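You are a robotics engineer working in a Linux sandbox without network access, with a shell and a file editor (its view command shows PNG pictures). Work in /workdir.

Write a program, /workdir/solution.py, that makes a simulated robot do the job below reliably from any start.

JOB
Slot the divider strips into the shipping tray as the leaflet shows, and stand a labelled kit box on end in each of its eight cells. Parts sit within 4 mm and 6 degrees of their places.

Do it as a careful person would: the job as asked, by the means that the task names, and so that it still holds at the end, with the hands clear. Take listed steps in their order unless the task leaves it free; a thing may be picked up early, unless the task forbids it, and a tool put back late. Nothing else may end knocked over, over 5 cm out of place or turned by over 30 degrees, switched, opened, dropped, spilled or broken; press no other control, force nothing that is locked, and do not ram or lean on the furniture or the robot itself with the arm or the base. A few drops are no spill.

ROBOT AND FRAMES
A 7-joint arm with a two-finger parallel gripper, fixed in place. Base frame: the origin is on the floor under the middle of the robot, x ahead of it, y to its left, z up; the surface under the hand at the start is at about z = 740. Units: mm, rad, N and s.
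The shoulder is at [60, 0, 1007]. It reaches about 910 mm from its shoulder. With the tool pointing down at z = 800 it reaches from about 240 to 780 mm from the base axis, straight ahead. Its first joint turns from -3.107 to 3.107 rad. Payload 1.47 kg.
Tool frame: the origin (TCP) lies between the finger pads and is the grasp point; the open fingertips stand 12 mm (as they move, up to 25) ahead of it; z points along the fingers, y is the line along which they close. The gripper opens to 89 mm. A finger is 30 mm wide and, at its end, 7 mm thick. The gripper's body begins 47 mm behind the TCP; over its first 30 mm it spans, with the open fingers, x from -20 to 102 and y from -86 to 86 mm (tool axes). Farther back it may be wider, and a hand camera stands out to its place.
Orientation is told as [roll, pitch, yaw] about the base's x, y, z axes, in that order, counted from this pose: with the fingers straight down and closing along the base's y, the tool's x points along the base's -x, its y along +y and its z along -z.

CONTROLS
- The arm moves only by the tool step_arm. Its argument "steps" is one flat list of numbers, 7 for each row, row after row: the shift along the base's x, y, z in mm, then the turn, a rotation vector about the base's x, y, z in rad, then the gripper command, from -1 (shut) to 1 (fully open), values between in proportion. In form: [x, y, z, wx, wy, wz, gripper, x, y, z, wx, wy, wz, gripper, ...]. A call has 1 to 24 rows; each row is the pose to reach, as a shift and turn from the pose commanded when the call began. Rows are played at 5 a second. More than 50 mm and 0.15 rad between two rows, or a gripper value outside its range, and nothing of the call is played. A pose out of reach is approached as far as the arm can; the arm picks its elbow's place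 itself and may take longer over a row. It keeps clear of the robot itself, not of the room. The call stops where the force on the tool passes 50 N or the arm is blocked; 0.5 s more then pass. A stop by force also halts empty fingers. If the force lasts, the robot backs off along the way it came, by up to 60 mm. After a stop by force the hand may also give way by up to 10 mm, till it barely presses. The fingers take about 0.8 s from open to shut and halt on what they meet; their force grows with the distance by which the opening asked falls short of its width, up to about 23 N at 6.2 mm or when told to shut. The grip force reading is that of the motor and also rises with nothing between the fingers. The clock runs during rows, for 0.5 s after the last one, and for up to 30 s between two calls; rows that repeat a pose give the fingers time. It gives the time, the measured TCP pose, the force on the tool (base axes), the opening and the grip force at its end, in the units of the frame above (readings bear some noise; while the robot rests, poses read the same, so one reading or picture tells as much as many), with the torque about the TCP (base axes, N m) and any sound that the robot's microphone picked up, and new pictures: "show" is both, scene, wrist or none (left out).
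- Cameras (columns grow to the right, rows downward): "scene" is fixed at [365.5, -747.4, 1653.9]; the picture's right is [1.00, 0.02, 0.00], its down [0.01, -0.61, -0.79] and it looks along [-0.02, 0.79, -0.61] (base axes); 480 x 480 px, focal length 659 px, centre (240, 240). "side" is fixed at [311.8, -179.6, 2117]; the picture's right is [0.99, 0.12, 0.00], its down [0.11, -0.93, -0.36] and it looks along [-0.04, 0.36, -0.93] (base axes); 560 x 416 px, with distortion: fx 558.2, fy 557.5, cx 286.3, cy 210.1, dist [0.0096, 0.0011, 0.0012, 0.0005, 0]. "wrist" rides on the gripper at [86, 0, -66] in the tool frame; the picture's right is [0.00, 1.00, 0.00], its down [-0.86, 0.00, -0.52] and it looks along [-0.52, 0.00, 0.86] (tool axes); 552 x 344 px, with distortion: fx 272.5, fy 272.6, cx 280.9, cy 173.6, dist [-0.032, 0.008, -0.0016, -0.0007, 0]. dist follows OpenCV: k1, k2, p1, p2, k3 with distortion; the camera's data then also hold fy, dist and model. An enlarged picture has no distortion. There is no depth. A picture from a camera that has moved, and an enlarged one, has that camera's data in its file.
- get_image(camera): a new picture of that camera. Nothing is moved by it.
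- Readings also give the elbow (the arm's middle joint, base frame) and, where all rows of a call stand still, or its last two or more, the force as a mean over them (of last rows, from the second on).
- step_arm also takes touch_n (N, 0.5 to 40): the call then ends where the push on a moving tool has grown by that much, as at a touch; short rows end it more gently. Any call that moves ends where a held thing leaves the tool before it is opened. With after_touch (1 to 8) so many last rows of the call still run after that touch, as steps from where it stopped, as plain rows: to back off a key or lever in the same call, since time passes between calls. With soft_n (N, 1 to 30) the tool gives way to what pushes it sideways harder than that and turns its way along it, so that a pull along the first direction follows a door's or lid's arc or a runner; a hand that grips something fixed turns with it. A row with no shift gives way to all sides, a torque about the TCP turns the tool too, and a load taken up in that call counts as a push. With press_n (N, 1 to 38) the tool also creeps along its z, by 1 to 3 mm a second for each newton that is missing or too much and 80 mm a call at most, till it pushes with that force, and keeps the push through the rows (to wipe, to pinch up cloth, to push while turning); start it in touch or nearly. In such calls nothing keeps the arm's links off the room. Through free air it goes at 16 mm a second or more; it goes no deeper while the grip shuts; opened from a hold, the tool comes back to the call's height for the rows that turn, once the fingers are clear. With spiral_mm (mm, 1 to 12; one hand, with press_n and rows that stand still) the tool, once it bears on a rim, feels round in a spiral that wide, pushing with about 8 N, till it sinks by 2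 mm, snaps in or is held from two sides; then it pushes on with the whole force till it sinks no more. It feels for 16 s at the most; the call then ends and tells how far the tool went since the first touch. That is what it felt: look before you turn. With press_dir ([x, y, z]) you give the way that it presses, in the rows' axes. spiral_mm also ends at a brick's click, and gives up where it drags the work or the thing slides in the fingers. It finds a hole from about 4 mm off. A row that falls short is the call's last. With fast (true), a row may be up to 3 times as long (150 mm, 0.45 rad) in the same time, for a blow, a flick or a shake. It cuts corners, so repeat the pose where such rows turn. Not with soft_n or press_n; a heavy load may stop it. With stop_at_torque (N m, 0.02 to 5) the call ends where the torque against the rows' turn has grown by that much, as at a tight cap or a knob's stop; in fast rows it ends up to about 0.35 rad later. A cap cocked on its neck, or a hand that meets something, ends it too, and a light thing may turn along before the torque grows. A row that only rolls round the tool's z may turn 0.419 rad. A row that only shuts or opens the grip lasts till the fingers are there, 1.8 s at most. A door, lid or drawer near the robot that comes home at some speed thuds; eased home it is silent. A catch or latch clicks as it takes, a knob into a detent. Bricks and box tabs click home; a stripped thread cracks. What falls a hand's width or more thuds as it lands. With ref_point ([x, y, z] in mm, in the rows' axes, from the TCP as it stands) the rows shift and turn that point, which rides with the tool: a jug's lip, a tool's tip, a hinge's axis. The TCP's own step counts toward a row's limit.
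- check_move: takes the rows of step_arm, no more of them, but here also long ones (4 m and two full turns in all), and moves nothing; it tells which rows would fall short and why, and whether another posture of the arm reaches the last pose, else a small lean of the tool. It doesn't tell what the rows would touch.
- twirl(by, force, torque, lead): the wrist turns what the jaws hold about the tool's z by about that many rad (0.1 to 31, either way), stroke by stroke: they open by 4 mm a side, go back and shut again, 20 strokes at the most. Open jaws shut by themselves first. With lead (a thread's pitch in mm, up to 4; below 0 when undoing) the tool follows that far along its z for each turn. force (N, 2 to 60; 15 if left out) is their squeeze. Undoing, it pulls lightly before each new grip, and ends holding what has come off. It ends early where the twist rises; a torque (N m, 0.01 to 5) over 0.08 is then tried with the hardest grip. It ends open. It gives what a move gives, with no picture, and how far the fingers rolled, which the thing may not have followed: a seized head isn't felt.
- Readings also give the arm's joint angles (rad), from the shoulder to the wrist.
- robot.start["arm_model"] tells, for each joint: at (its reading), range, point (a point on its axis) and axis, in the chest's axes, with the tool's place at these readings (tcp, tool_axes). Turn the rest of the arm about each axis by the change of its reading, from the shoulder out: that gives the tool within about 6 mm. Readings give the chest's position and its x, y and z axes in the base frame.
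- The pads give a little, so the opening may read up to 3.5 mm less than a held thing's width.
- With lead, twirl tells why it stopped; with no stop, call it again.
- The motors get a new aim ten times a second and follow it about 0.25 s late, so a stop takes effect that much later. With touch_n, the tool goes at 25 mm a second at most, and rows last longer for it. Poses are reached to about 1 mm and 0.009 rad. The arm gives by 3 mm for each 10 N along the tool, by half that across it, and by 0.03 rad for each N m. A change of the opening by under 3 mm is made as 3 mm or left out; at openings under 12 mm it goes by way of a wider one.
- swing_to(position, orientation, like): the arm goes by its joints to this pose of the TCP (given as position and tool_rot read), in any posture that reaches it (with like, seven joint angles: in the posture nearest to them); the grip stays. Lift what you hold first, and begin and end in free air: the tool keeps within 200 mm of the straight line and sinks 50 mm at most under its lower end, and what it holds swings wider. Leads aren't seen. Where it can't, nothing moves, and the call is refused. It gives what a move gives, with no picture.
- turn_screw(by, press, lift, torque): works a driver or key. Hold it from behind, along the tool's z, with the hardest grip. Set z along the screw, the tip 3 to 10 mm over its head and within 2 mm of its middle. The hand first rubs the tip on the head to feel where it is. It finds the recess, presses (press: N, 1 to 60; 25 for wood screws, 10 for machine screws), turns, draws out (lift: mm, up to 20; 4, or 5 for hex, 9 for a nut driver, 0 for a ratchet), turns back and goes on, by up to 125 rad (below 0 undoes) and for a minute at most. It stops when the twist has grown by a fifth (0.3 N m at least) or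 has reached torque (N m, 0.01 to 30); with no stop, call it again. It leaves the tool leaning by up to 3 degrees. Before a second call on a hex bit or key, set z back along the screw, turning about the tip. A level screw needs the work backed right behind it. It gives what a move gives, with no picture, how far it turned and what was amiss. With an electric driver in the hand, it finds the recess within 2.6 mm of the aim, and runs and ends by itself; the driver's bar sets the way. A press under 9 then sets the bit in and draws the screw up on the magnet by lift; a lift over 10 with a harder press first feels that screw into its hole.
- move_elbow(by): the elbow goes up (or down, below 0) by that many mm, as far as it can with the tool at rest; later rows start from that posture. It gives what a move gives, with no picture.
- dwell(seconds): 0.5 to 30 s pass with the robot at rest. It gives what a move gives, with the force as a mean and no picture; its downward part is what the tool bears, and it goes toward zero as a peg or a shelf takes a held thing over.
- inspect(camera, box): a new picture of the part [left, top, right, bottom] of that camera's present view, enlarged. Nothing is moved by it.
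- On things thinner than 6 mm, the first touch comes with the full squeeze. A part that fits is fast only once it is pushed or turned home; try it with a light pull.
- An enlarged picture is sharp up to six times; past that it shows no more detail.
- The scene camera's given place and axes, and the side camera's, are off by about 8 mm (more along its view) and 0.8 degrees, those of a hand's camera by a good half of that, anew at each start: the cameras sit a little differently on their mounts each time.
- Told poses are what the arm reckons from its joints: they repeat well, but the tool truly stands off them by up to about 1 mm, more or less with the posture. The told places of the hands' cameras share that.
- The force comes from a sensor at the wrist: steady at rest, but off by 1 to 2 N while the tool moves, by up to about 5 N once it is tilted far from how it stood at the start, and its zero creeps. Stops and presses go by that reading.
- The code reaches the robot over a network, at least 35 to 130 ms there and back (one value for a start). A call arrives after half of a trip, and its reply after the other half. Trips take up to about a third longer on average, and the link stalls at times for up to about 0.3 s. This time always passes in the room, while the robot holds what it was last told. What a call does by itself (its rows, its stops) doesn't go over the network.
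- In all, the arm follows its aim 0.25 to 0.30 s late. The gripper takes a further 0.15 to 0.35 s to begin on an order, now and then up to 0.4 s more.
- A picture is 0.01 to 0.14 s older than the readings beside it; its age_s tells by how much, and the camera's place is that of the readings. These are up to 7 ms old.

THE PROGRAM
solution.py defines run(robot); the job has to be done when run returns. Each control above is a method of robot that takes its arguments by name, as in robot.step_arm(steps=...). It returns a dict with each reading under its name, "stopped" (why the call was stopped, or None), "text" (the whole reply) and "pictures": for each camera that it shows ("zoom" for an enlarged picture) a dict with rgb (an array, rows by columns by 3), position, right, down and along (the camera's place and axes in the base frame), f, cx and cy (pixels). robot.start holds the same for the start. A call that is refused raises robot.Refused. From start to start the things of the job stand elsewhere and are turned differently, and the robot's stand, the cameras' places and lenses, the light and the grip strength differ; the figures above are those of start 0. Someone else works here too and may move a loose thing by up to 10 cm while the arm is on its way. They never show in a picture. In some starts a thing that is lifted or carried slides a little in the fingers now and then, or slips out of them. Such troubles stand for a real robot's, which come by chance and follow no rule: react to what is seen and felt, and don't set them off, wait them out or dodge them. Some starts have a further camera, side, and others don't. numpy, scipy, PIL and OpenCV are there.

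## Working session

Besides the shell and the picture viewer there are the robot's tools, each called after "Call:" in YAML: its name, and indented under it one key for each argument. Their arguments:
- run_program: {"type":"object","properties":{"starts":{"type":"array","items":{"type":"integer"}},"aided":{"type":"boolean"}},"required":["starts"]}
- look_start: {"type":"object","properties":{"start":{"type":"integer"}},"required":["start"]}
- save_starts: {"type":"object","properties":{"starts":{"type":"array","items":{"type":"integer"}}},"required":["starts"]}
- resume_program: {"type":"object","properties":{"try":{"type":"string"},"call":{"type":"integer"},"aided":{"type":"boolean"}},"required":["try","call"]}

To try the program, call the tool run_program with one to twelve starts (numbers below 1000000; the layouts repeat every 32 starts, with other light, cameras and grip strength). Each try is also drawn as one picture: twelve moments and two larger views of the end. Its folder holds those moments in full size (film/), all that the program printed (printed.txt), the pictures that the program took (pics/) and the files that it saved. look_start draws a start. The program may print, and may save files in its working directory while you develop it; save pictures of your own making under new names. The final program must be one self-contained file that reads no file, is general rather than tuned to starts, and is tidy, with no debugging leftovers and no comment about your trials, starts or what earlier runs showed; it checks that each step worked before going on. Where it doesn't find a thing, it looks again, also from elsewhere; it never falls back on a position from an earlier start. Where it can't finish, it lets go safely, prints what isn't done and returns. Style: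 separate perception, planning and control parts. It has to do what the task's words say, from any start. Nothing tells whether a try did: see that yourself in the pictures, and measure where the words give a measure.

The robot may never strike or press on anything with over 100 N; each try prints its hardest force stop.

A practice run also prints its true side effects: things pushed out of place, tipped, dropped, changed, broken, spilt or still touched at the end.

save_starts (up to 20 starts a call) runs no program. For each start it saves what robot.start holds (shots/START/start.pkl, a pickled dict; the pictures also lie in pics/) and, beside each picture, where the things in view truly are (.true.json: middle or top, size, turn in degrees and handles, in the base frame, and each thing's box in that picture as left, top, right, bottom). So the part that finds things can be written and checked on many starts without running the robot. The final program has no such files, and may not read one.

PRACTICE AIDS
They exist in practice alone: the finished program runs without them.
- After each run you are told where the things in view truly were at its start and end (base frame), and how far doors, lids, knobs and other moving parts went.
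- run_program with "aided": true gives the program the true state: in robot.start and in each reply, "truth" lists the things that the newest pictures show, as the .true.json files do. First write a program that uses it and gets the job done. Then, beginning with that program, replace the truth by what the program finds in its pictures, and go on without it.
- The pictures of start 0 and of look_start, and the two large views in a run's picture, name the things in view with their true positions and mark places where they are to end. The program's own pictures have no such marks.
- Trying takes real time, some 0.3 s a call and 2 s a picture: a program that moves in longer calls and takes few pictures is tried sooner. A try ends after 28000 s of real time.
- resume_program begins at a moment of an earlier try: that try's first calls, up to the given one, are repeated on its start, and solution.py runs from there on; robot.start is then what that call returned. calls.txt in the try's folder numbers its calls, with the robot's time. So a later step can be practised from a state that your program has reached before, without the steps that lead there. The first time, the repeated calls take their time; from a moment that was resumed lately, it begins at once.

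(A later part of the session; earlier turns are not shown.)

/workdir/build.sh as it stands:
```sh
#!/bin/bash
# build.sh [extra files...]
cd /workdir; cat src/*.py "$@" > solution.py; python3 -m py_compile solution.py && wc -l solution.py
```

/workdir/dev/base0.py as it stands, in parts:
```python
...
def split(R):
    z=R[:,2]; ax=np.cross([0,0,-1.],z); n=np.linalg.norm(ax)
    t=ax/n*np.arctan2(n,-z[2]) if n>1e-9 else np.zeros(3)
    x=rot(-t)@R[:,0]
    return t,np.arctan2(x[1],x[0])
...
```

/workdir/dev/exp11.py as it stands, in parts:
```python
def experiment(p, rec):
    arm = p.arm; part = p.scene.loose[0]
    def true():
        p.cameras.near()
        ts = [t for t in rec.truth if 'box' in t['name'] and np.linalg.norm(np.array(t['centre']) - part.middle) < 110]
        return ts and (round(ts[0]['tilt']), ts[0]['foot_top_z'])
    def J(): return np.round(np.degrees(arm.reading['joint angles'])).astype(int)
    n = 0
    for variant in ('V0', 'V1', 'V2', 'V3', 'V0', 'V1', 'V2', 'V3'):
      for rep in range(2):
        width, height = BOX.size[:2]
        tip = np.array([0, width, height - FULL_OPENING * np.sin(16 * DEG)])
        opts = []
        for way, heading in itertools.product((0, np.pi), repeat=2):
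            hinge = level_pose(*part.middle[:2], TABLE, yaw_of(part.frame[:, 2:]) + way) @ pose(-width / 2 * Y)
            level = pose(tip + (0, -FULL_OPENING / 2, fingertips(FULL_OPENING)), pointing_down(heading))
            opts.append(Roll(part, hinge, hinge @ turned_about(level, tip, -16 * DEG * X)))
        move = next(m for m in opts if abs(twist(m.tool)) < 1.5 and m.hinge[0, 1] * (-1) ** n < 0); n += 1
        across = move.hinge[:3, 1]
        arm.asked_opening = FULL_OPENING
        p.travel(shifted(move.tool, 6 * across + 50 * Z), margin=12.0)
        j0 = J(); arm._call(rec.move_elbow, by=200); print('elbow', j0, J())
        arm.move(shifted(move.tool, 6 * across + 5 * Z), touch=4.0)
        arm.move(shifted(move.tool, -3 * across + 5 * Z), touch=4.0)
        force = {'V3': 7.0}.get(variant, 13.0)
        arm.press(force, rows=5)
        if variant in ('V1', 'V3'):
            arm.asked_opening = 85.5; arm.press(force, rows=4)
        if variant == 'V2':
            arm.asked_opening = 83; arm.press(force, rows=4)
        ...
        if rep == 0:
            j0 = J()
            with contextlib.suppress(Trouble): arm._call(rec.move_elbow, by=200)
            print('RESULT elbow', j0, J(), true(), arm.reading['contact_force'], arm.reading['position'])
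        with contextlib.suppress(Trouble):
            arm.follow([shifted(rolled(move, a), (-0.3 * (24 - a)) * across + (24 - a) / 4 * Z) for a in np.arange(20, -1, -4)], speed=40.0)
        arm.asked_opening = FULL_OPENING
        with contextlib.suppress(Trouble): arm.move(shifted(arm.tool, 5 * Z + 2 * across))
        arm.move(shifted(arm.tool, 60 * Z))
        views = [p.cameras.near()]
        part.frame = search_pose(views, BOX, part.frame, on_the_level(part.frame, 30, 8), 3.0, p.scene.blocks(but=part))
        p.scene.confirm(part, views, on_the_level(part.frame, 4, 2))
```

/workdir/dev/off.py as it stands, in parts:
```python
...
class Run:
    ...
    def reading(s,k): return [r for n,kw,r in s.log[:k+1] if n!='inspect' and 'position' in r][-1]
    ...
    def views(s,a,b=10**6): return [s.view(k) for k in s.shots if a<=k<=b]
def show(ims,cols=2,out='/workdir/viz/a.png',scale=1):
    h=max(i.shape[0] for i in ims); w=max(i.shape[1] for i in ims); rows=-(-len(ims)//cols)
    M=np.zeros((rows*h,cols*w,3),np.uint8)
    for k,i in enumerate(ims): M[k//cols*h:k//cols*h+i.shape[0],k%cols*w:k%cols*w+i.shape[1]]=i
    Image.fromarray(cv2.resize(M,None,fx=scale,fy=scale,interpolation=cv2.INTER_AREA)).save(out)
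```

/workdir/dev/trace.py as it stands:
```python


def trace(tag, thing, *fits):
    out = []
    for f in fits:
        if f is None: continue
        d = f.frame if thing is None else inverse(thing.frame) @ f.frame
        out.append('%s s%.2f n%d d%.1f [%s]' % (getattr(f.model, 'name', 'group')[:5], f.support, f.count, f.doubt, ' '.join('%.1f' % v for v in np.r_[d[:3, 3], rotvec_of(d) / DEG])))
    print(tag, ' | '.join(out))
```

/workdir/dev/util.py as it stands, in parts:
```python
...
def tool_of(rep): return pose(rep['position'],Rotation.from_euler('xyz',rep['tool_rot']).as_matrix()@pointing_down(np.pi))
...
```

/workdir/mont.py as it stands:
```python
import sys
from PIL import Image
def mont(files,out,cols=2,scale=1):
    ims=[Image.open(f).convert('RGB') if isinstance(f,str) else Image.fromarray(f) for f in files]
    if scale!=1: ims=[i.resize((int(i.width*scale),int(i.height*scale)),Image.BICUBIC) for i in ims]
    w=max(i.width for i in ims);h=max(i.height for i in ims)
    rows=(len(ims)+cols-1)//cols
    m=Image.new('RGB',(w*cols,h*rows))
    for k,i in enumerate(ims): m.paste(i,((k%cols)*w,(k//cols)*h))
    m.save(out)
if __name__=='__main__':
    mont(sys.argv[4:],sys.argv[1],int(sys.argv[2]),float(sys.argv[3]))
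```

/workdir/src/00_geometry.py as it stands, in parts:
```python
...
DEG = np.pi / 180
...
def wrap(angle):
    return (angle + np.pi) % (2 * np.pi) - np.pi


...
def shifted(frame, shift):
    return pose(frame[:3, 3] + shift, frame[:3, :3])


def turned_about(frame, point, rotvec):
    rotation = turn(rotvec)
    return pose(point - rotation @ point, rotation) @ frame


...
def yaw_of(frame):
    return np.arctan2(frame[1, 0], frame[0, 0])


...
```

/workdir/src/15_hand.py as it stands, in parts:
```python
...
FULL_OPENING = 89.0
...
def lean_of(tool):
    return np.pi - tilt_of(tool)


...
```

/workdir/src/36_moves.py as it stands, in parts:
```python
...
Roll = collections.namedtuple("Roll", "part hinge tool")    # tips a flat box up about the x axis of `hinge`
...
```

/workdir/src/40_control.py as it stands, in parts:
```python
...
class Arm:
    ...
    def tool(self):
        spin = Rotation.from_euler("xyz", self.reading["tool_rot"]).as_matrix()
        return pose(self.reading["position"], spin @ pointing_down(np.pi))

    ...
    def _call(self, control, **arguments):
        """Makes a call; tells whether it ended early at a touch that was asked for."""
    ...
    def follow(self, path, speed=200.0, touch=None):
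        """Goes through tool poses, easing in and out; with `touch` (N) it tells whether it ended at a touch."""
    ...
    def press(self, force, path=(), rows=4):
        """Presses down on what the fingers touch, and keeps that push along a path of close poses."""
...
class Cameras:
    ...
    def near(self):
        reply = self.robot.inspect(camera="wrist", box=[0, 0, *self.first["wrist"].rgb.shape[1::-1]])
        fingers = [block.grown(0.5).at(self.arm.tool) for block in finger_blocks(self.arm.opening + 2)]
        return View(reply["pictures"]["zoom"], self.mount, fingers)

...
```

Call:
resume_program:
  try: "046_start96"
  call: 490
  aided: true

```text
start 96: the program ran to its end; ended at 987 s after 84 calls; force stops 0; side effects: sh kit4 is still touched; picture: runs/047_start96/film.png
truly, at the start (base frame, mm): shipping tray middle [355.0, 355.0, 775.0], turned -45.0 degrees; white divider strip middle [497.0, 24.0, 789.0], turned -26.0 degrees; beige divider strip middle [523.0, 78.0, 789.0], turned -26.0 degrees; beige divider strip middle [549.0, 132.0, 789.0], turned -26.0 degrees; beige divider strip middle [575.0, 186.0, 789.0], turned -26.0 degrees; labelled kit box middle [132.0, 364.0, 815.0], turned -38.0 degrees; labelled kit box middle [184.0, 471.0, 815.0], turned -47.0 degrees; labelled kit box middle [233.0, 534.0, 815.0], turned -44.0 degrees; labelled kit box middle [325.0, 629.0, 815.0], turned -72.0 degrees; labelled kit box middle [13.0, 532.0, 815.0], turned -51.0 degrees; labelled kit box middle [53.0, 587.0, 815.0], turned -47.0 degrees; labelled kit box middle [125.0, 631.0, 815.0], turned -59.0 degrees; labelled kit box middle [210.0, 713.0, 815.0], turned -64.0 degrees; leaflet middle [637.0, 411.0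, 873.0], turned -44.0 degrees; strip holder middle [536.0, 105.0, 751.0], turned -26.0 degrees
truly, at the end (base frame, mm): shipping tray middle [355.0, 355.0, 775.0], turned -45.0 degrees; white divider strip middle [355.0, 355.0, 791.0], turned 45.0 degrees; beige divider strip middle [319.0, 320.0, 791.0], turned 135.0 degrees; beige divider strip middle [355.0, 355.0, 791.0], turned 135.0 degrees; beige divider strip middle [390.0, 390.0, 791.0], turned 135.0 degrees; labelled kit box middle [445.0, 370.0, 820.0], turned -45.0 degrees; labelled kit box middle [335.0, 410.0, 820.0], turned -44.0 degrees; labelled kit box middle [371.0, 446.0, 820.0], turned -45.0 degrees; labelled kit box middle [264.0, 340.0, 820.0], turned -45.0 degrees; labelled kit box middle [106.0, 576.0, 761.0], turned -4.0 degrees; labelled kit box middle [410.0, 335.0, 820.0], turned -45.0 degrees; labelled kit box middle [300.0, 375.0, 820.0], turned -45.0 degrees; labelled kit box middle [373.0, 300.0, 820.0], turned -45.0 degrees
```

```bash
cd /workdir && grep -E "RESULT|elbow|CRASH|Error|Trouble|resumed" runs/047_start96/printed.txt | cut -c1-170
```

```text
resumed 046_start96 490
elbow [100  30  -8 101 -16  52  13] [100  30  -8 101 -16  52  13]
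RESULT V0 0 (90, [739.0, 812.0]) sunk -1.7 89.6 [-1.4, -1.0, 14.8] [-0.16, -0.38, -0.01]
RESULT elbow [ 77  34   6 100   5  47 -11] [ 77  34   6 100   5  47 -11] (90, [739.0, 812.0]) [-1.5, -1.1, 14.8] [122.7, 578.4, 797.7]
elbow [ 72  31   8  98  15  54 -19] [ 72  31   8  98  15  54 -19]
RESULT V0 1 (90, [739.0, 812.0]) sunk -1.5 89.6 [4.5, -2.4, 15.1] [0.04, 0.48, 0.21]
elbow [ 98  30  -6 101 -17  52  15] [ 98  30  -6 101 -17  52  15]
RESULT V1 0 (90, [740.0, 782.0]) sunk -13.5 86.4 [0.7, 0.3, 3.3] [-0.08, -0.02, 0.01]
RESULT elbow [ 88  34   0 102 -10  45   6] [ 88  33   0 102 -10  45   6] (90, [740.0, 782.0]) [0.2, -0.5, 3.5] [104.1, 575.8, 788.1]
elbow [ 71  32   7  97  14  56 -20] [ 71  32   7  97  14  56 -20]
RESULT V1 1 (90, [739.0, 817.0]) sunk -0.6 86.4 [3.6, 1.2, 12.9] [-0.04, 0.4, 0.06]
elbow [ 94  30  -2 101 -19  52  16] [ 94  30  -2 101 -19  52  16]
RESULT V2 0 (90, [739.0, 816.0]) sunk 0.3 84.8 [-2.0, -0.5, 14.8] [-0.12, -0.36, -0.06]
RESULT elbow [ 72  33  11 100   1  47  -8] [ 72  33  11 100   1  47  -8] (90, [739.0, 816.0]) [-1.9, -0.8, 14.9] [127.2, 577.1, 801.4]
elbow [ 66  32  13  97  11  55 -17] [ 66  32  13  97  11  55 -17]
RESULT V2 1 (90, [740.0, 782.0]) sunk -16.8 84.3 [1.2, -0.2, 4.0] [-0.03, 0.1, 0.03]
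elbow [ 90  30   3  99 -21  54  20] [ 90  30   3  99 -21  54  20]
CRASH Traceback (most recent call last):
    raise Trouble(f"the arm {stopped}")
<run_path>.Trouble: the arm stopped in row 4: the held thing left the tool; the commanded pose is now the measured one
```

```bash
cd /workdir && grep -n -B9 -A1 "RESULT V1 0" runs/047_start96/printed.txt | cut -c1-150; grep -n -B7 "RESULT V2 1" runs/047_start96/printed.txt | cut -c1-150; grep -n -B6 "RESULT V2 0" runs/047_start96/printed.txt | cut -c1-150;  python3 - <<'EOF'
exec(open('/workdir/dev/off.py').read())
R=Run('047_start96'); V=R.views(490); print([v.call for v in V])
show([V[i].rgb.astype(np.uint8) if V[i].rgb.max()>2 else (V[i].rgb*255).astype(np.uint8) for i in (0,5,10,13)],2)
EOF
```

```text
29-confirm kit b s0.84 n305 d0.2 [-1.6 -0.0 -0.7 -0.0 0.7 -0.0]
30-  #517 t903 [83.3, 572.8, 830.7] [0.281, 0.002, -1.597] [0.1, -0.3, -0.3] 88.7 
31-  #518 t904 [83.3, 572.7, 830.7] [0.279, 0.002, -1.597] [0.2, -0.3, -0.3] 88.7  out of reach, approached as far as the arm can: row 1
32-elbow [ 98  30  -6 101 -17  52  15] [ 98  30  -6 101 -17  52  15]
33-  #519 t906 [82.8, 572.4, 786.3] [0.281, 0.002, -1.597] [0.4, -0.5, -0.2] 88.7 
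34-  #520 t907 [91.6, 572.8, 786.6] [0.278, -0.003, -1.592] [-0.3, -0.6, 0.1] 88.7 
35-  #521 t909 [92.1, 574.1, 779.3] [0.297, 0.003, -1.597] [-0.2, -4.6, 13.0] 89.2 
36-  #522 t911 [91.2, 575.1, 780.5] [0.297, 0.002, -1.595] [-0.7, -3.8, 14.1] 86.4 
37-  #523 t913 [103.8, 575.6, 787.4] [0.126, -0.002, -1.594] [0.7, 0.3, 3.3] 86.4 row 8: the held thing left the tool; the commande
38:RESULT V1 0 (90, [740.0, 782.0]) sunk -13.5 86.4 [0.7, 0.3, 3.3] [-0.08, -0.02, 0.01]
39-  #525 t914 [104.1, 575.8, 788.1] [0.12, 0.002, -1.595] [0.2, -0.5, 3.5] 86.9  out of reach, approached as far as the arm can: row 1
74-  #558 t962 [139.9, 573.1, 831.3] [-0.281, -0.002, -1.607] [0.6, -0.6, 1.0] 88.7  out of reach, approached as far as the arm can: row 1
75-elbow [ 66  32  13  97  11  55 -17] [ 66  32  13  97  11  55 -17]
76-  #559 t965 [139.8, 572.6, 786.1] [-0.281, -0.002, -1.616] [0.8, -0.4, 0.7] 88.7 
77-  #560 t966 [131.7, 573.2, 786.4] [-0.281, 0.0, -1.609] [0.9, -0.2, 0.8] 88.7 
78-  #561 t967 [131.3, 574.7, 779.4] [-0.291, 0.005, -1.605] [-0.3, -3.7, 11.8] 89.2 
79-  #562 t969 [133.8, 575.9, 781.9] [-0.297, 0.007, -1.609] [2.2, -3.0, 14.7] 83.6 
80-  #563 t971 [125.6, 576.5, 786.3] [-0.187, 0.005, -1.613] [1.2, -0.2, 4.0] 84.3 row 6: the held thing left the tool; the commande
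81:RESULT V2 1 (90, [740.0, 782.0]) sunk -16.8 84.3 [1.2, -0.2, 4.0] [-0.03, 0.1, 0.03]
60-elbow [ 94  30  -2 101 -19  52  16] [ 94  30  -2 101 -19  52  16]
61-  #545 t944 [92.6, 573.8, 786.6] [0.279, -0.002, -1.602] [0.0, -0.4, -0.1] 88.7 
62-  #546 t944 [100.4, 574.1, 786.1] [0.278, -0.002, -1.602] [0.0, -0.6, -0.4] 88.7 
63-  #547 t946 [100.6, 575.8, 779.4] [0.293, 0.007, -1.607] [-0.5, -4.8, 13.0] 89.2 
64-  #548 t948 [99.3, 577.0, 780.3] [0.3, 0.009, -1.606] [-1.2, -3.3, 13.9] 86.4 
65-  #549 t952 [127.1, 577.1, 801.4] [-0.115, 0.009, -1.602] [-2.0, -0.5, 14.8] 84.8 
66:RESULT V2 0 (90, [739.0, 816.0]) sunk 0.3 84.8 [-2.0, -0.5, 14.8] [-0.12, -0.36, -0.06]
[499, 501, 505, 512, 516, 524, 526, 530, 538, 542, 550, 552, 556, 564, 568]
```

View /workdir/viz/a.png

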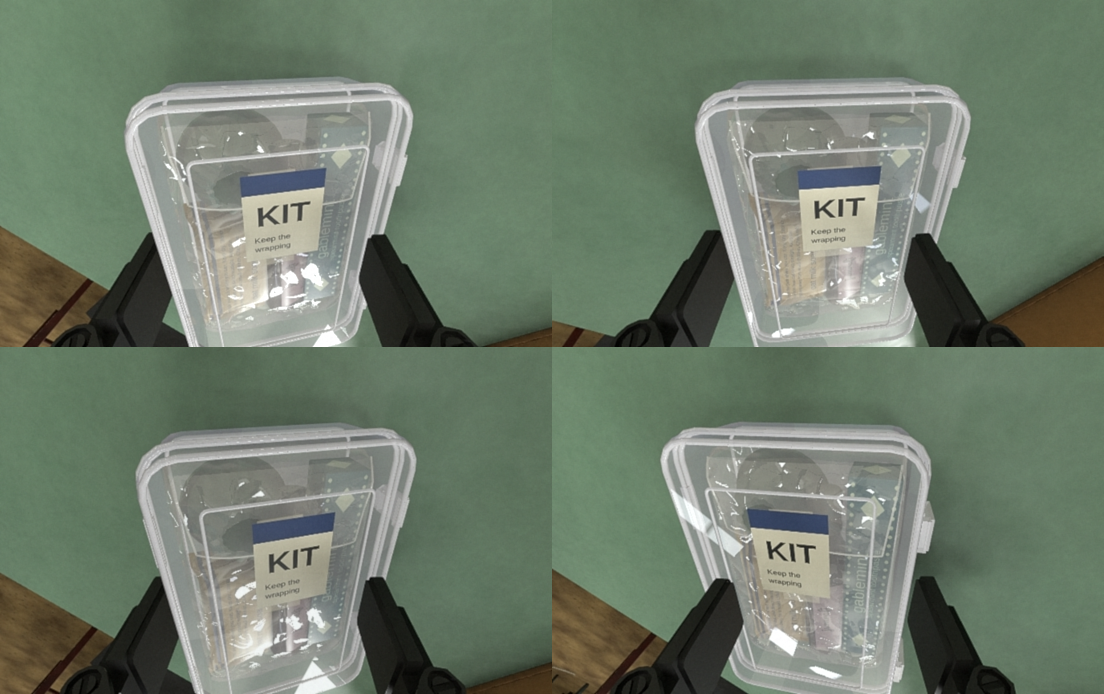

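```bash
cd /workdir && python3 - <<'EOF'
s=open('dev/exp11.py').read()
a=s.index("        j0 = J(); arm._call(rec.move_elbow, by=200); print('elbow'"); b=s.index("        arm.asked_opening = FULL_OPENING\n        with contextlib")
s=s[:a]+'''        arm.move(shifted(move.tool, 6 * across + 3 * Z), touch=4.0)
        force, per_row, per_deg = {'W0': (13.0, 2.5, 0.8), 'W1': (8.0, 2.5, 0.8), 'W2': (13.0, 1.5, 0.4), 'W3': (20.0, 2.5, 0.8)}[variant]
        arm.move(shifted(move.tool, -1 * across + 3 * Z), touch=4.0)
        move = Roll(part, shifted(move.hinge, -1 * across), arm.tool)
        def at(a, push): return shifted(turned_about(move.tool, move.hinge[:3, 3], move.hinge[:3, 0] * a * DEG), -push * across)
        rows = [at(0, per_row * k) for k in range(1, 8)] + [at(a, 7 * per_row + per_deg * min(a, 20)) for a in np.arange(1, 14) * 1.9]
        with contextlib.suppress(Trouble):
            arm.press(force, rows, rows=0)
        print('RESULT', variant, rep, true(), 'sunk %.1f' % (arm.tool[2, 3] - rows[-1][2, 3]), arm.opening, arm.reading['contact_force'], arm.reading['stopped'])
        with contextlib.suppress(Trouble):
            arm.follow([at(a, 7 * per_row + 20 * per_deg) for a in np.arange(20, -1, -4)], speed=40.0)
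'''+s[b:]
s=s.replace("('V0', 'V1', 'V2', 'V3', 'V0', 'V1', 'V2', 'V3')","('W0', 'W1', 'W2', 'W3') * 2").replace("        views = [p.cameras.near()]\n","        views = [p.cameras.near()]; part.frame = shifted(part.frame, -(7 * per_row + 20 * per_deg) * across)\n").replace("        arm.move(shifted(arm.tool, 60 * Z))","        with contextlib.suppress(Trouble): arm.move(shifted(arm.tool, 60 * Z))")
open('dev/exp11.py','w').write(s)
EOF
./build.sh dev/trace.py dev/exp11.py dev/harness.py
```

```text
2313 solution.py
```

Call:
resume_program:
  try: "046_start96"
  call: 490
  aided: true

```text
start 96: the program ran to its end; ended at 1118 s after 146 calls; force stops 1, the hardest at 50 N; side effects: none; picture: runs/048_start96/film.png
truly, at the start (base frame, mm): shipping tray middle [355.0, 355.0, 775.0], turned -45.0 degrees; white divider strip middle [497.0, 24.0, 789.0], turned -26.0 degrees; beige divider strip middle [523.0, 78.0, 789.0], turned -26.0 degrees; beige divider strip middle [549.0, 132.0, 789.0], turned -26.0 degrees; beige divider strip middle [575.0, 186.0, 789.0], turned -26.0 degrees; labelled kit box middle [132.0, 364.0, 815.0], turned -38.0 degrees; labelled kit box middle [184.0, 471.0, 815.0], turned -47.0 degrees; labelled kit box middle [233.0, 534.0, 815.0], turned -44.0 degrees; labelled kit box middle [325.0, 629.0, 815.0], turned -72.0 degrees; labelled kit box middle [13.0, 532.0, 815.0], turned -51.0 degrees; labelled kit box middle [53.0, 587.0, 815.0], turned -47.0 degrees; labelled kit box middle [125.0, 631.0, 815.0], turned -59.0 degrees; labelled kit box middle [210.0, 713.0, 815.0], turned -64.0 degrees; leaflet middle [637.0, 411.0, 873.0], turned -44.0 degrees; strip holder middle [536.0, 105.0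, 751.0], turned -26.0 degrees
truly, at the end (base frame, mm): shipping tray middle [355.0, 355.0, 775.0], turned -45.0 degrees; white divider strip middle [355.0, 355.0, 791.0], turned 45.0 degrees; beige divider strip middle [319.0, 320.0, 791.0], turned 135.0 degrees; beige divider strip middle [355.0, 355.0, 791.0], turned 135.0 degrees; beige divider strip middle [390.0, 390.0, 791.0], turned 135.0 degrees; labelled kit box middle [445.0, 370.0, 820.0], turned -45.0 degrees; labelled kit box middle [335.0, 410.0, 820.0], turned -44.0 degrees; labelled kit box middle [371.0, 446.0, 820.0], turned -45.0 degrees; labelled kit box middle [264.0, 340.0, 820.0], turned -45.0 degrees; labelled kit box middle [111.0, 537.0, 761.0], turned 6.0 degrees; labelled kit box middle [410.0, 335.0, 820.0], turned -45.0 degrees; labelled kit box middle [300.0, 375.0, 820.0], turned -45.0 degrees; labelled kit box middle [373.0, 300.0, 820.0], turned -45.0 degrees
```

```bash
cd /workdir && grep -E "RESULT|elbow|CRASH|Error|Trouble|resumed" runs/048_start96/printed.txt | cut -c1-170
```

```text
resumed 047_start96 490
RESULT W0 0 (90, [740.0, 798.0]) sunk -7.3 89.9 [-2.6, -1.3, 16.3] None
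RESULT W0 1 (90, [739.0, 808.0]) sunk -7.6 90.4 [-0.1, -1.1, 15.1] None
RESULT W1 0 (90, [740.0, 782.0]) sunk -11.5 88.4 [1.0, -0.1, 6.9] None
RESULT W1 1 (90, [740.0, 782.0]) sunk -13.0 87.6 [1.2, 0.1, 5.6] None
RESULT W2 0 (90, [739.0, 812.0]) sunk -7.5 89.9 [-1.0, -0.1, 15.0] None
RESULT W2 1 (90, [739.0, 811.0]) sunk -7.3 89.9 [3.9, -1.5, 15.2] None
RESULT W3 0 (90, [740.0, 782.0]) sunk -16.3 89.6 [0.3, -1.8, 3.1] stopped in row 17: the force on the tool passed its limit at 50 N (the readings are from after the stop)
RESULT W3 1 (90, [740.0, 794.0]) sunk -8.7 89.6 [4.4, -0.7, 22.9] None
RESULT W0 0 (90, [740.0, 782.0]) sunk -13.9 87.6 [2.0, 2.2, 9.5] None
RESULT W0 1 (90, [740.0, 797.0]) sunk -7.6 89.9 [2.4, -0.2, 15.8] None
RESULT W1 0 (90, [740.0, 798.0]) sunk -7.1 89.9 [-0.9, -2.4, 12.9] None
RESULT W1 1 (90, [740.0, 796.0]) sunk -7.7 89.9 [1.6, 0.4, 10.7] None
RESULT W2 0 (90, [739.0, 812.0]) sunk -7.1 89.6 [-3.3, 0.8, 15.5] None
RESULT W2 1 (90, [739.0, 814.0]) sunk -6.2 89.9 [1.2, -1.1, 15.3] None
RESULT W3 0 (90, [740.0, 782.0]) sunk -15.0 87.6 [3.5, 0.6, 17.5] None
RESULT W3 1 (90, [739.0, 812.0]) sunk -6.4 90.4 [4.7, 0.7, 22.2] None
```

```bash
cd /workdir && sed -i "s/{'W0': .*}\[variant\]/{'W0': (13.0, 1.0, 0.2), 'W1': (13.0, 1.0, 0.0), 'W2': (13.0, 1.5, 0.4), 'W3': (9.0, 1.0, 0.2)}[variant]/; s/('W0', 'W1', 'W2', 'W3') \* 2/('W0', 'W1', 'W2', 'W3') * 3/" dev/exp11.py && ./build.sh dev/trace.py dev/exp11.py dev/harness.py
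```

```text
2313 solution.py
```

Call:
resume_program:
  try: "046_start96"
  call: 490
  aided: true

```text
start 96: the program ran to its end; ended at 1245 s after 218 calls; force stops 0; side effects: none; picture: runs/049_start96/film.png
truly, at the start (base frame, mm): shipping tray middle [355.0, 355.0, 775.0], turned -45.0 degrees; white divider strip middle [497.0, 24.0, 789.0], turned -26.0 degrees; beige divider strip middle [523.0, 78.0, 789.0], turned -26.0 degrees; beige divider strip middle [549.0, 132.0, 789.0], turned -26.0 degrees; beige divider strip middle [575.0, 186.0, 789.0], turned -26.0 degrees; labelled kit box middle [132.0, 364.0, 815.0], turned -38.0 degrees; labelled kit box middle [184.0, 471.0, 815.0], turned -47.0 degrees; labelled kit box middle [233.0, 534.0, 815.0], turned -44.0 degrees; labelled kit box middle [325.0, 629.0, 815.0], turned -72.0 degrees; labelled kit box middle [13.0, 532.0, 815.0], turned -51.0 degrees; labelled kit box middle [53.0, 587.0, 815.0], turned -47.0 degrees; labelled kit box middle [125.0, 631.0, 815.0], turned -59.0 degrees; labelled kit box middle [210.0, 713.0, 815.0], turned -64.0 degrees; leaflet middle [637.0, 411.0, 873.0], turned -44.0 degrees; strip holder middle [536.0, 105.0, 751.0], turned -26.0 degrees
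truly, at the end (base frame, mm): shipping tray middle [355.0, 355.0, 775.0], turned -45.0 degrees; white divider strip middle [355.0, 355.0, 791.0], turned 45.0 degrees; beige divider strip middle [319.0, 320.0, 791.0], turned 135.0 degrees; beige divider strip middle [355.0, 355.0, 791.0], turned 135.0 degrees; beige divider strip middle [390.0, 390.0, 791.0], turned 135.0 degrees; labelled kit box middle [445.0, 370.0, 820.0], turned -45.0 degrees; labelled kit box middle [335.0, 410.0, 820.0], turned -44.0 degrees; labelled kit box middle [371.0, 446.0, 820.0], turned -45.0 degrees; labelled kit box middle [264.0, 340.0, 820.0], turned -45.0 degrees; labelled kit box middle [83.0, 516.0, 761.0], turned 1.0 degrees; labelled kit box middle [410.0, 335.0, 820.0], turned -45.0 degrees; labelled kit box middle [300.0, 375.0, 820.0], turned -45.0 degrees; labelled kit box middle [373.0, 300.0, 820.0], turned -45.0 degrees
```

```bash
cd /workdir && grep -E "RESULT|elbow|CRASH|Error|Trouble|resumed" runs/049_start96/printed.txt | cut -c1-130 | sort -s -k2,2
```

```text
resumed 048_start96 490
RESULT W0 0 (90, [739.0, 814.0]) sunk -7.5 89.6 [-2.6, -0.2, 15.5] None
RESULT W0 1 (90, [740.0, 782.0]) sunk -14.2 87.6 [1.1, 0.4, 8.0] None
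RESULT W0 0 (90, [740.0, 795.0]) sunk -8.9 89.2 [-2.5, -3.3, 17.2] None
RESULT W0 1 (90, [739.0, 811.0]) sunk -6.8 89.9 [1.2, 0.7, 14.1] None
RESULT W0 0 (90, [739.0, 812.0]) sunk -6.7 89.6 [-2.0, 0.2, 15.8] None
RESULT W0 1 (90, [739.0, 802.0]) sunk -7.4 89.9 [3.9, -2.0, 16.0] None
RESULT W1 0 (90, [739.0, 814.0]) sunk -6.0 89.9 [-2.6, 0.7, 14.5] None
RESULT W1 1 (90, [739.0, 809.0]) sunk -8.0 89.9 [3.8, -2.7, 16.2] None
RESULT W1 0 (90, [739.0, 814.0]) sunk -5.9 89.6 [-3.1, -0.6, 15.9] None
RESULT W1 1 (90, [740.0, 795.0]) sunk -7.7 89.6 [2.7, -1.9, 14.9] None
RESULT W1 0 (90, [739.0, 813.0]) sunk -6.9 89.6 [-1.6, -0.2, 14.7] None
RESULT W1 1 (90, [739.0, 811.0]) sunk -7.4 89.9 [4.6, -1.7, 15.8] None
RESULT W2 0 (90, [739.0, 813.0]) sunk -7.3 89.9 [-1.7, -1.8, 16.0] None
RESULT W2 1 (90, [739.0, 802.0]) sunk -7.7 90.4 [-0.4, -0.4, 14.1] None
RESULT W2 0 (90, [739.0, 812.0]) sunk -7.2 89.9 [1.1, -0.5, 16.0] None
RESULT W2 1 (90, [739.0, 814.0]) sunk -5.9 89.6 [3.3, -0.2, 14.4] None
RESULT W2 0 (90, [739.0, 807.0]) sunk -7.2 90.4 [0.4, -0.3, 16.8] None
RESULT W2 1 (90, [739.0, 801.0]) sunk -7.3 89.9 [5.6, -0.5, 16.3] None
RESULT W3 0 (90, [739.0, 812.0]) sunk -6.6 89.9 [-2.0, -0.3, 11.8] None
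RESULT W3 1 (90, [739.0, 809.0]) sunk -7.2 89.9 [3.2, -1.1, 11.9] None
RESULT W3 0 (90, [739.0, 801.0]) sunk -8.0 89.9 [-1.2, -1.8, 12.5] None
RESULT W3 1 (90, [739.0, 811.0]) sunk -5.3 89.9 [3.1, 1.0, 9.8] None
RESULT W3 0 (90, [739.0, 813.0]) sunk -6.7 89.9 [-1.0, -0.2, 10.0] None
RESULT W3 1 (90, [739.0, 802.0]) sunk -7.0 89.9 [3.0, -0.3, 11.4] None
```

```bash
cd /workdir && cat > dev/t14.py <<'EOF'
"""Slides: how the tool moved and how the box followed."""
exec(open('/workdir/dev/off.py').read())
for d in sorted(x.split('/')[-1] for a in sys.argv[1:] for x in glob.glob(f'/workdir/runs/{a}*')):
    R=Run(d); L=R.log; k=1
    while k<len(L):
        if 4<L[k][1].get('press_n',0)<9.5 and not L[k][2].get('earlier') and L[k][2]['opening']>20:
            a=k
            while L[k][1].get('press_n'): k+=1
            T0,T1=tool_of(R.reading(a-1)),tool_of(R.reading(k-1))
            def near(rng,T):
                for j in rng:
                    for t in L[j][2].get('truth',[]) if L[j][0]=='inspect' else []:
                        if t['tilt']>30 and 'leaf' not in t['name'] and np.linalg.norm(np.array(t['centre'][:2])-T[:2,3])<70: return t
            b0,b1=near(range(a,0,-1),T0),near(range(k,min(k+30,len(L))),T1)
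            if b0 and b1: print(d,a,'tool',(T1-T0)[:2,3].round(),round(wrap(yaw_of(T1)-yaw_of(T0))/DEG),'lean',round(lean_of(T0)/DEG),'box',(np.array(b1['centre'])-b0['centre'])[:2].round(),round((b1['turn']-b0['turn']+90)%180-90))
        k+=1
EOF
python3 dev/t14.py 046 044
```

```text
Traceback (most recent call last):
  File "/workdir/dev/t14.py", line 15, in <module>
    if b0 and b1: print(d,a,'tool',(T1-T0)[:2,3].round(),round(wrap(yaw_of(T1)-yaw_of(T0))/DEG),'lean',round(lean_of(T0)/DEG),'box',(np.array(b1['centre'])-b0['centre'])[:2].round(),round((b1['turn']-b0['turn']+90)%180-90))
                                                                                                                                                                                             ~~^^^^^^^^
KeyError: 'turn'
```

```bash
cd /workdir && python3 - <<'EOF'
import pickle
L=pickle.load(open('runs/046_start96/log.pkl','rb'))
print([t for t in L[494][2]['truth'] if t['tilt']>30][:1])
EOF
sed -i "s/\['turn'\]/['turned']/g" dev/t14.py; python3 dev/t14.py 046 044 2>&1 | tail -25 | cut -c1-150
```

```text
[{'name': 'labelled kit box', 'centre': [101.0, 575.0, 761.0], 'size': [98.0, 42.0, 150.0], 'yaw': 0.0, 'tilt': 90, 'foot_top_z': [740.0, 782.0]}]
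Traceback (most recent call last):
  File "/workdir/dev/t14.py", line 15, in <module>
    if b0 and b1: print(d,a,'tool',(T1-T0)[:2,3].round(),round(wrap(yaw_of(T1)-yaw_of(T0))/DEG),'lean',round(lean_of(T0)/DEG),'box',(np.array(b1['cent
                                                                                                                                                      
KeyError: 'turned'
```

```bash
cd /workdir && sed -i "s/\['turned'\]/['yaw']/g" dev/t14.py; python3 dev/t14.py 046 044 2>&1 | tail -25 | cut -c1-150
```

```text
044_start77 395 tool [-46.  17.] 13 lean 0 box [-47.  16.] 12
046_start81 469 tool [26. 77.] 35 lean 0 box [25. 77.] 34
046_start81 634 tool [ 34. 125.] -11 lean 0 box [ 30. 112.] -7
046_start81 672 tool [35. 14.] -7 lean 0 box [35. 15.] -7
046_start96 419 tool [-53. -58.] -35 lean 0 box [-52. -60.] -33
046_start96 458 tool [38.  9.] -18 lean 0 box [36.  9.] -15
046_start96 542 tool [-28.  30.] 0 lean 0 box [-29.  29.] 0
046_start97 433 tool [-58. -56.] 0 lean 3 box [-11. -10.] 0
046_start97 471 tool [-57. -55.] 0 lean 0 box [-58. -56.] 0
046_start97 509 tool [-75.   0.] 22 lean 33 box [-78.  -1.] 19
046_start98 471 tool [-62. -50.] 31 lean 0 box [-60. -49.] 29
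046_start98 509 tool [27. 27.] 17 lean 0 box [26. 27.] 17
046_start98 598 tool [40. -1.] 0 lean 0 box [40. -2.] 0
046_start98 688 tool [39. -1.] 7 lean 0 box [39. -1.] 7
046_start98 777 tool [38.  2.] 0 lean 0 box [38.  3.] 1
046_start98 815 tool [35. 18.] -17 lean 0 box [33. 16.] -14
046_start99 525 tool [91. 92.] 0 lean 0 box [60. 59.] -2
046_start99 563 tool [-12.  38.] 0 lean 0 box [-11.  38.] -1
```

```bash
cd /workdir && for d in runs/02[1789]* runs/046*; do grep -m1 "^fixture leafl" $d/printed.txt | awk '{printf "%s/%s|%s ", $3,$4,$14}'; done; echo; cat runs/0[234]*/printed.txt | grep "^fixture leafl" | awk '{print $3}' | sort | uniq -c | head -12 | tr '\n' ' '; echo;  cat runs/0[234]*/printed.txt | grep "^fixture strip" | awk '{print $3}' | sort | uniq -c | head -12 | tr '\n' ' '; sed -n 1,100p src/25_find.py; grep -n "class Fit" -A22 src/20_fit.py
```

```text
s0.99/n360|s0.64 s0.91/n299|s0.60 s0.99/n333|s0.83 s0.97/n290|s0.82 s0.99/n282|s0.73 s0.97/n315|s0.62 s0.99/n277|s0.99 s1.00/n330|s1.00 s0.63/n128|s0.54 s0.99/n311|s0.63 s0.95/n238|s0.73 s0.92/n285|s0.60 s0.94/n314|s0.81 s0.97/n309|s0.81 s0.98/n348|s0.74 s0.96/n355|s0.71 s0.99/n307|s0.71 s0.95/n291|s0.60 s0.99/n378|s0.79 s0.95/n282|s0.65 s1.00/n364|s0.79 s0.92/n332|s0.66 s0.98/n333|s0.79 s0.90/n275|s0.50 s1.00/n291|s0.66 s0.97/n295|s0.63 s0.99/n275|s0.67 s0.99/n340|s0.83 s0.98/n196|s0.43 s0.94/n309|s0.82 s0.99/n271|s0.81 s0.99/n333|s0.83 s0.99/n302|s0.79 s0.96/n377|s0.73 s0.99/n303|s0.66 s0.97/n304|s0.46 s0.98/n372|s0.78 s0.94/n278|s0.94 s0.97/n360|s0.60 s0.94/n308|s0.70 s0.96/n360|s0.69 s0.95/n285|s0.74 
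      1 s0.37       1 s0.45       1 s0.46       1 s0.63       1 s0.76       1 s0.82       2 s0.87       1 s0.88       3 s0.89       6 s0.90       3 s0.91      10 s0.92 
      1 s0.37       1 s0.66       1 s0.67       1 s0.69       1 s0.71       2 s0.72       3 s0.73       2 s0.74       1 s0.75       1 s0.76       1 s0.81       2 s0.82 # ======================================================================================
# Perception: finding parts whose place isn't known
# ======================================================================================

class EdgeMap:
    """A picture's straight edges, and for each direction a half-size map of its edges and bright lines."""

    DIRECTIONS = 16
    CHANCE = 0.3   # a response that speaks neither for nor against a guess

    def __init__(self, view, channel):
        self.view = view
        image = view.channel(channel)
        lines = cv2.createLineSegmentDetector().detect(np.uint8(np.clip(image * 140, 0, 255)))[0]
        lines = np.zeros((0, 2, 2)) if lines is None else lines.reshape(-1, 2, 2)
        self.lines = lines[np.linalg.norm(lines[:, 1] - lines[:, 0], axis=1) > 16]
        dy, dx = (ndimage.gaussian_filter(image, 0.9, order=order) for order in ((1, 0), (0, 1)))
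        slope, way = np.hypot(dx, dy), np.arctan2(dy, dx)
        angles = np.arange(self.DIRECTIONS, dtype=np.float32) * np.float32(2 * np.pi / self.DIRECTIONS)
        edges = [slope / (slope + Scan.CONTRAST) * (np.cos(way - angle) > 0.95) for angle in angles]
        near = [cv2.warpAffine(edge, np.float32([[1, 0, 1.5 * np.cos(angle)], [0, 1, 1.5 * np.sin(angle)]]),
                               image.shape[::-1]) for edge, angle in zip(edges, angles)]
        half = self.DIRECTIONS // 2
        kinds = [edges, np.maximum(edges, np.roll(edges, half, axis=0)),
                 np.sqrt(np.multiply(near, np.roll(near, half, axis=0)))]
        shown = view.open_pixels()[::2, ::2]
        self.maps = np.array([[np.int8((cv2.blur(cv2.dilate(layer, np.ones((5, 5))), (3, 3))[::2, ::2] - self.CHANCE)
                                       * 100 * shown) for layer in kind] for kind in kinds])

    def score(self, model, chosen, frames):
        """How much the picture speaks for each of many poses, going by the chosen model points."""
        local = np.float32(inverse(self.view.camera) @ frames)
        x, y, depth = np.moveaxis(local[:, :3, :3] @ np.float32(model.points[chosen].T) + local[:, :3, 3:], 1, 0)
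        depth = np.maximum(depth, 1)
        x, y = x / depth, y / depth

        def in_picture(vectors):
            turned = local[:, :3, :3] @ np.float32(vectors[chosen].T)
            return turned[:, 0] - x * turned[:, 2], turned[:, 1] - y * turned[:, 2]

        (run_x, run_y), (in_x, in_y) = in_picture(model.tangents), in_picture(model.across)
        normal = np.arctan2(-run_x, run_y) + np.float32(np.pi) * (run_y * in_x < run_x * in_y)
        way = np.rint(normal * (self.DIRECTIONS / 2 / np.pi)).astype(int) % self.DIRECTIONS
        rows, columns = (np.clip(np.rint((value * self.view.focal + centre) / 2), 0, size - 1).astype(int)
                         for value, centre, size in zip((y, x), self.view.centre[::-1], self.maps.shape[2:]))
        eyes = -np.einsum("nij,ni->nj", local[:, :3, :3], local[:, :3, 3])
        shown = eyes @ model.facing[chosen].T >= np.sum(model.facing * model.points, axis=1)[chosen]
        return (self.maps[model.kinds[chosen], way, rows, columns] * shown).sum(axis=1) / (100 * len(chosen))


def seen_from_above(model, frame, points):
    """Which of the model's points lie on its upper side."""
    above = apply(frame, points) + 10 * Z
    hidden = np.zeros(len(above), bool)
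    for block in model.opaque:
        hidden |= block.grown(9).at(frame).hides(above, frame[:3, 3] + 1e5 * Z)
    return ~hidden


def level_guesses(edge_map, model, attitude):
    """Poses that lay a level edge of the model, turned and shifted on the level, on a line of the picture."""
    guesses = []
    upper = seen_from_above(model, attitude, np.mean(model.straights, axis=1))
    for start, end in apply(attitude, model.straights)[upper]:
        if abs(end[2] - start[2]) > 1:
            continue
        length = np.linalg.norm(end - start)
        lines = edge_map.view.on_level(edge_map.lines, start[2])
        lines = np.concatenate([lines, lines[:, ::-1]])
        runs = lines[:, 1] - lines[:, 0]
        lack = length - np.linalg.norm(runs, axis=1)
        keep = (lack > -25) & (lack < 0.7 * length)
        yaws = np.arctan2(runs[keep, 1], runs[keep, 0]) - np.arctan2(*(end - start)[1::-1])
        moves = np.tile(np.eye(4), (len(yaws), 1, 1))
        moves[:, :2, :2] = np.moveaxis([[np.cos(yaws), -np.sin(yaws)], [np.sin(yaws), np.cos(yaws)]], 2, 0)
        for share in (-0.5, 0, 0.5):
            middles = lines[keep].mean(axis=1) + share * lack[keep, None] * unit(runs[keep])
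            moves[:, :3, 3] = middles - moves[:, :3, :3] @ ((start + end) / 2)
            guesses.append(moves @ attitude)
    return np.concatenate(guesses)


def best_guesses(views, model, guesses, chosen, count):
    """The best of many guessed poses, no two of them alike."""
    chosen = chosen[::len(chosen) // 90 + 1]
    scores = np.zeros(len(guesses))
    for view, first in itertools.product(views, range(0, len(guesses), 4000)):
        scores[first:first + 4000] += view.edges(model.channel).score(model, chosen, guesses[first:first + 4000])
    corners = guesses[:, :3, :3] @ model.hull.corners().T + guesses[:, :3, 3:]
    best = []
    while len(best) < count and np.any(scores > 0):
        k = np.argmax(scores)
        best.append(guesses[k])
        scores[np.linalg.norm(corners - corners[k], axis=1).max(axis=1) < 14] = 0
    return best


def find_resting(views, model, attitude, count, blocks=(), wanted=None):
    """Fits of a model that rests in a known attitude at a known height, best first.

143:class Fit:
144-    """A model's pose, with the share and number of its visible points that the pictures confirm.
145-
146-    `doubt` is how far (mm) the model could shift before the pictures would speak against it.
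147-    """
148-
149-    def __init__(self, model, frame, support=0.0, count=0, doubt=np.inf, matches=()):
150-        self.model, self.frame, self.support, self.count = model, frame, support, count
151-        self.doubt, self.matches = doubt, matches
152-        self.merit = count * (support - 0.25)
153-
154-    def holds(self, support=0.5, doubt=1.5):
155-        return self.support >= support and self.count >= 25 and self.doubt <= doubt
156-
157-
158-def freedom(shifts, degrees, about=np.eye(4)):
159-    """The ways a model may move, one a row: along and round the axes of a pose in its own frame."""
160-    pivot, axes = about[:3, 3], about[:3, :3].T
161-    rows = [[*(shift * axis), 0, 0, 0] for shift, axis in zip(shifts, axes) if shift]
162-    rows += [np.r_[np.cross(pivot, axis), axis] * angle * DEG for angle, axis in zip(degrees, axes) if angle]
163-    return np.array(rows)
164-
165-
```

```bash
cd /workdir && sed -n 100,125p src/25_find.py; cat dev/t11.py; for d in runs/02[1789]*; do grep -m1 "^fixture leafl" $d/printed.txt | grep -q "^fixture leafl s0.63" && (echo $d; grep "^fixture leafl" $d/printed.txt; python3 -c "
import pickle
L=pickle.load(open('$d/log.pkl','rb'))
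print([t for n,k,r in L for t in r.get('truth',[]) if 'leaf' in t['name']][:1])"); done; du -sh runs; df -h . | tail -1
```

```text
    `wanted` tells for an array of middles which of them are of interest.
    """
    guesses = np.concatenate([level_guesses(view.edges(model.channel), model, attitude) for view in views])
    if wanted:
        guesses = guesses[wanted((guesses @ model.hull.frame)[:, :3, 3])]
    upper = np.flatnonzero(seen_from_above(model, attitude, model.points))
    fits = [fit_pose(views, model, guess, on_the_level(guess, 8, 4), blocks, 2.0)
            for guess in best_guesses(views, model, guesses, upper, count)]
    return sorted(fits, key=lambda fit: -fit.merit)


def crossed_lines(first, second):
    """End points of the lines in space that could account for an edge in each of two pictures."""
    eye, other_eye = first.view.camera[:3, 3], second.view.camera[:3, 3]
    rays, other_rays = first.view.rays(first.lines), second.view.rays(second.lines)
    planes = unit(np.cross(other_rays[:, 0], other_rays[:, 1]))
    depths = (planes @ (other_eye - eye))[:, None] / (np.einsum("nkd,md->nmk", rays, planes) + 1e-9)
    ends = eye + depths[..., None] * rays[:, None]
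    runs = second.lines[:, 1] - second.lines[:, 0]
    shares = np.einsum("nmkd,md->nmk", second.view.project(ends)[0] - second.lines[:, :1],
                       runs / np.sum(runs ** 2, axis=1, keepdims=True))
    overlap = np.ptp(np.clip(shares, 0, 1), axis=2) / np.maximum(np.ptp(shares, axis=2), 1)
    lengths = np.linalg.norm(ends[:, :, 1] - ends[:, :, 0], axis=2)
    low = ((ends[..., 2] > TABLE - 5) & (ends[..., 2] < TABLE + 270)).all(axis=2)
    return ends[low & (overlap > 0.35) & (lengths > 35) & (lengths < 225)]
"""Replays every stock-take after the first one of the given runs and compares with the truth."""
exec(open('/workdir/dev/off.py').read())
import re,io
for d in sorted(x.split('/')[-1] for a in sys.argv[1:] for x in glob.glob(f'/workdir/runs/{a}*')):
    if not os.path.exists(f'/workdir/runs/{d}/log.pkl'): continue
    R=Run(d); sw=[k for k,(n,kw,r) in enumerate(R.log) if n=='swing_to' and abs(kw['position'][2]-1110)<1 and not r.get('earlier') and r.get('state')]
    for a in sw:
        ks=[]
        for k in R.shots:
            if k>a and R.log[k][1]['camera']=='wrist':
                if k-(ks[-1] if ks else a)>5 or R.reading(k)['opening']<85 or len(ks)==11 or R.reading(k)['position'][2]<985: break
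                ks.append(k)
        if len(ks)<7: continue
        V=[R.view(k) for k in ks]; sc=R.packer(a).scene; t0=time.time()
        buf=io.StringIO()
        with contextlib.redirect_stdout(buf): sc.find_tray(V); sc.survey(V,sc.loose)
        T={tuple(np.round(np.array(t['centre'])/4)):t for v in V for t in v.truth if 'box' in t['name'] or 'divider' in t['name']}
        known=[Thing(p.model,sc.target(p)) for p in sc.seated]+sc.loose
        err=[(t['name'][:9],t['centre'],t['tilt'],round(min(np.linalg.norm(x.middle-t['centre']) for x in known),1)) for t in T.values()]
        bad=[e for e in err if e[3]>4]
        print(d,a,len(V),'%.0fs'%(time.time()-t0),'fallen',[e[2:] for e in err if e[2]>5],'BAD' if bad else '',bad or '',flush=True)
        if bad and os.environ.get('V'): print('\n'.join(l[:300] for l in buf.getvalue().split('\n') if not l.startswith('at place')))
runs/021_start40
fixture leafl s0.63 n128 d0.4 [803.3 256.8 740.0 0.0 0.0 -43.6] | leafl s0.54 n110 d0.5 [723.3 332.9 740.0 0.0 0.0 -43.6]
fixture leafl s0.97 n388 d0.2 [750.5 307.0 740.0 0.0 0.0 -43.6] | leafl s0.61 n236 d0.3 [803.2 256.8 740.0 0.0 0.0 -43.5]
[{'name': 'leaflet', 'centre': [817.0, 377.0, 873.0], 'size': [420.0, 193.0, 265.0], 'yaw': -44.0, 'tilt': 0, 'foot_top_z': [740.0, 1005.0]}]
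3.3G	runs
/dev/vda        252G  4.8G   77G   6% /
```

```bash
cd /workdir && grep -n "^def search_pose" -A22 src/20_fit.py; grep -n "^def fit_pose" -A8 src/20_fit.py; grep -n "^def on_the_level" -A6 src/20_fit.py; cat dev/ed.py dev/util.py | head -40
```

```text
176:def search_pose(views, model, frame, ways, grain, blocks=()):
177-    """Tries a grid of poses, `grain` mm apart and within `ways` of the given one; gives the best."""
178-    travel = np.linalg.norm(ways[:, None, :3] + np.cross(ways[:, None, 3:], model.points), axis=2).max(axis=1)
179-    scans = scans_of(views, model, frame, np.linalg.norm(travel) + grain, blocks)
180-    if not scans:
181-        return frame
182-    ticks = [np.arange(-count, count + 1) / max(count, 1) for count in np.int32(travel / grain)]
183-    shares = np.stack(np.meshgrid(*ticks), axis=-1).reshape(-1, len(ways))
184-    total = sum(scan.scores(shares @ ways, grain / 2) for scan in scans)
185-    return nudged(frame, shares[np.argmax(total * (1 - 0.01 * np.linalg.norm(shares, axis=1)))] @ ways)
186-
187-
188-def refine_pose(views, model, frame, ways, blocks=(), windows=(1.5, 1.0, 0.6, 0.4, 0.4)):
189-    """Draws the model onto the nearest edges."""
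190-    moved = np.zeros(len(ways))
191-    for window in windows:
192-        scans = scans_of(views, model, frame, 3 * window, blocks)
193-        if not scans:
194-            return Fit(model, frame)
195-        gates = [np.hypot(window * scan.scale, 0.9) for scan in scans]
196-        found = [scan.peaks(gate) for scan, gate in zip(scans, gates)]
197-        offset, strength = (np.concatenate(column) for column in zip(*found))
198-        gate, slope = np.concatenate(gates), np.vstack([scan.slope for scan in scans]) @ ways.T
215:def fit_pose(views, model, frame, ways, blocks=(), grain=1.5):
216-    return refine_pose(views, model, search_pose(views, model, frame, ways, grain, blocks), ways, blocks)
217-
218-
219-def calibrate_mount(views, tray, blocks=()):
220-    """Finds how the hand's camera sits on its mount from several views of the tray.
221-
222-    Gives the mount and the tray's pose, or None if too few of the views show the tray well.
223-    """
166:def on_the_level(frame, shift, degrees):
167-    """The freedom of a thing that can only slide and turn on what it rests on."""
168-    return freedom((shift, shift, 0), (0, 0, degrees), pose(axes=frame[:3, :3].T))
169-
170-
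171-def scans_of(views, model, frame, reach, blocks):
172-    scans = [Scan(view, piece, frame, reach, blocks) for view in views for piece in model.pieces]
def sub(f,*pairs):
    import glob
    f=glob.glob('/workdir/src/'+f+'*')[0] if f[0].isdigit() else f
    s=open(f).read()
    for a,b in zip(pairs[::2],pairs[1::2]):
        if isinstance(a,tuple):
            i=s.index(a[0]); j=s.index(a[1],i) if a[1] else len(s); s=s[:i]+b+s[j:]
        else:
            assert s.count(a)==1,(f,a,s.count(a)); s=s.replace(a,b)
    open(f,'w').write(s)
import os; os.environ["OMP_NUM_THREADS"]=os.environ["OPENBLAS_NUM_THREADS"]="1"
import json,glob,sys,os,pickle
sys.path.insert(0,'/workdir')
exec(''.join(open(f).read() for f in sorted(glob.glob('/workdir/src/*.py'))))
exec(open('/workdir/dev/trace.py').read())
from PIL import Image
from mont import mont
np.set_printoptions(precision=2,suppress=True,linewidth=160)
def loadpic(path):
    d=json.load(open(path[:-4]+'.json')); d['rgb']=np.array(Image.open(path).convert('RGB')); return d
def draw(view,items,s=2,blocks=()):
    im=cv2.resize(view.rgb.astype(np.uint8),None,fx=s,fy=s,interpolation=cv2.INTER_CUBIC)
    for model,fit in items:
        fr=fit.frame if hasattr(fit,'frame') else fit
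        P=apply(fr,model.points); ok=view.sees(P,[b.grown(-.3).at(fr) for b in model.opaque]+list(blocks))
        good=set()
        for m in getattr(fit,'matches',()):
            if m[0] is view: good=set(m[1])
        for i,p in zip(np.flatnonzero(ok),view.project(P[ok])[0]):
            cv2.circle(im,tuple(int(round(x)) for x in ((p+.5)*s-.5)*16),20,(0,255,0) if i in good else (255,0,0),-1,cv2.LINE_AA,4)
    return im
def v6(T): return np.r_[T[:3,3],rotvec_of(T)/DEG]
def loadrun(d):
    """list of (name,kw,reply) with rgb restored"""
    d=d if d.startswith('/') else '/workdir/runs/'+d
    log=pickle.load(open(glob.glob(d+'/**/log.pkl',recursive=True)[0],'rb'))
    files={}
    for f in sorted(glob.glob(d+'/pics/*.png'),key=lambda f:int(os.path.basename(f).split('_')[0])): files.setdefault(f[:-4].split('_')[-1],[]).append(f)
    for name,kw,rep in log:
        for cam,p in rep['pictures'].items():
```

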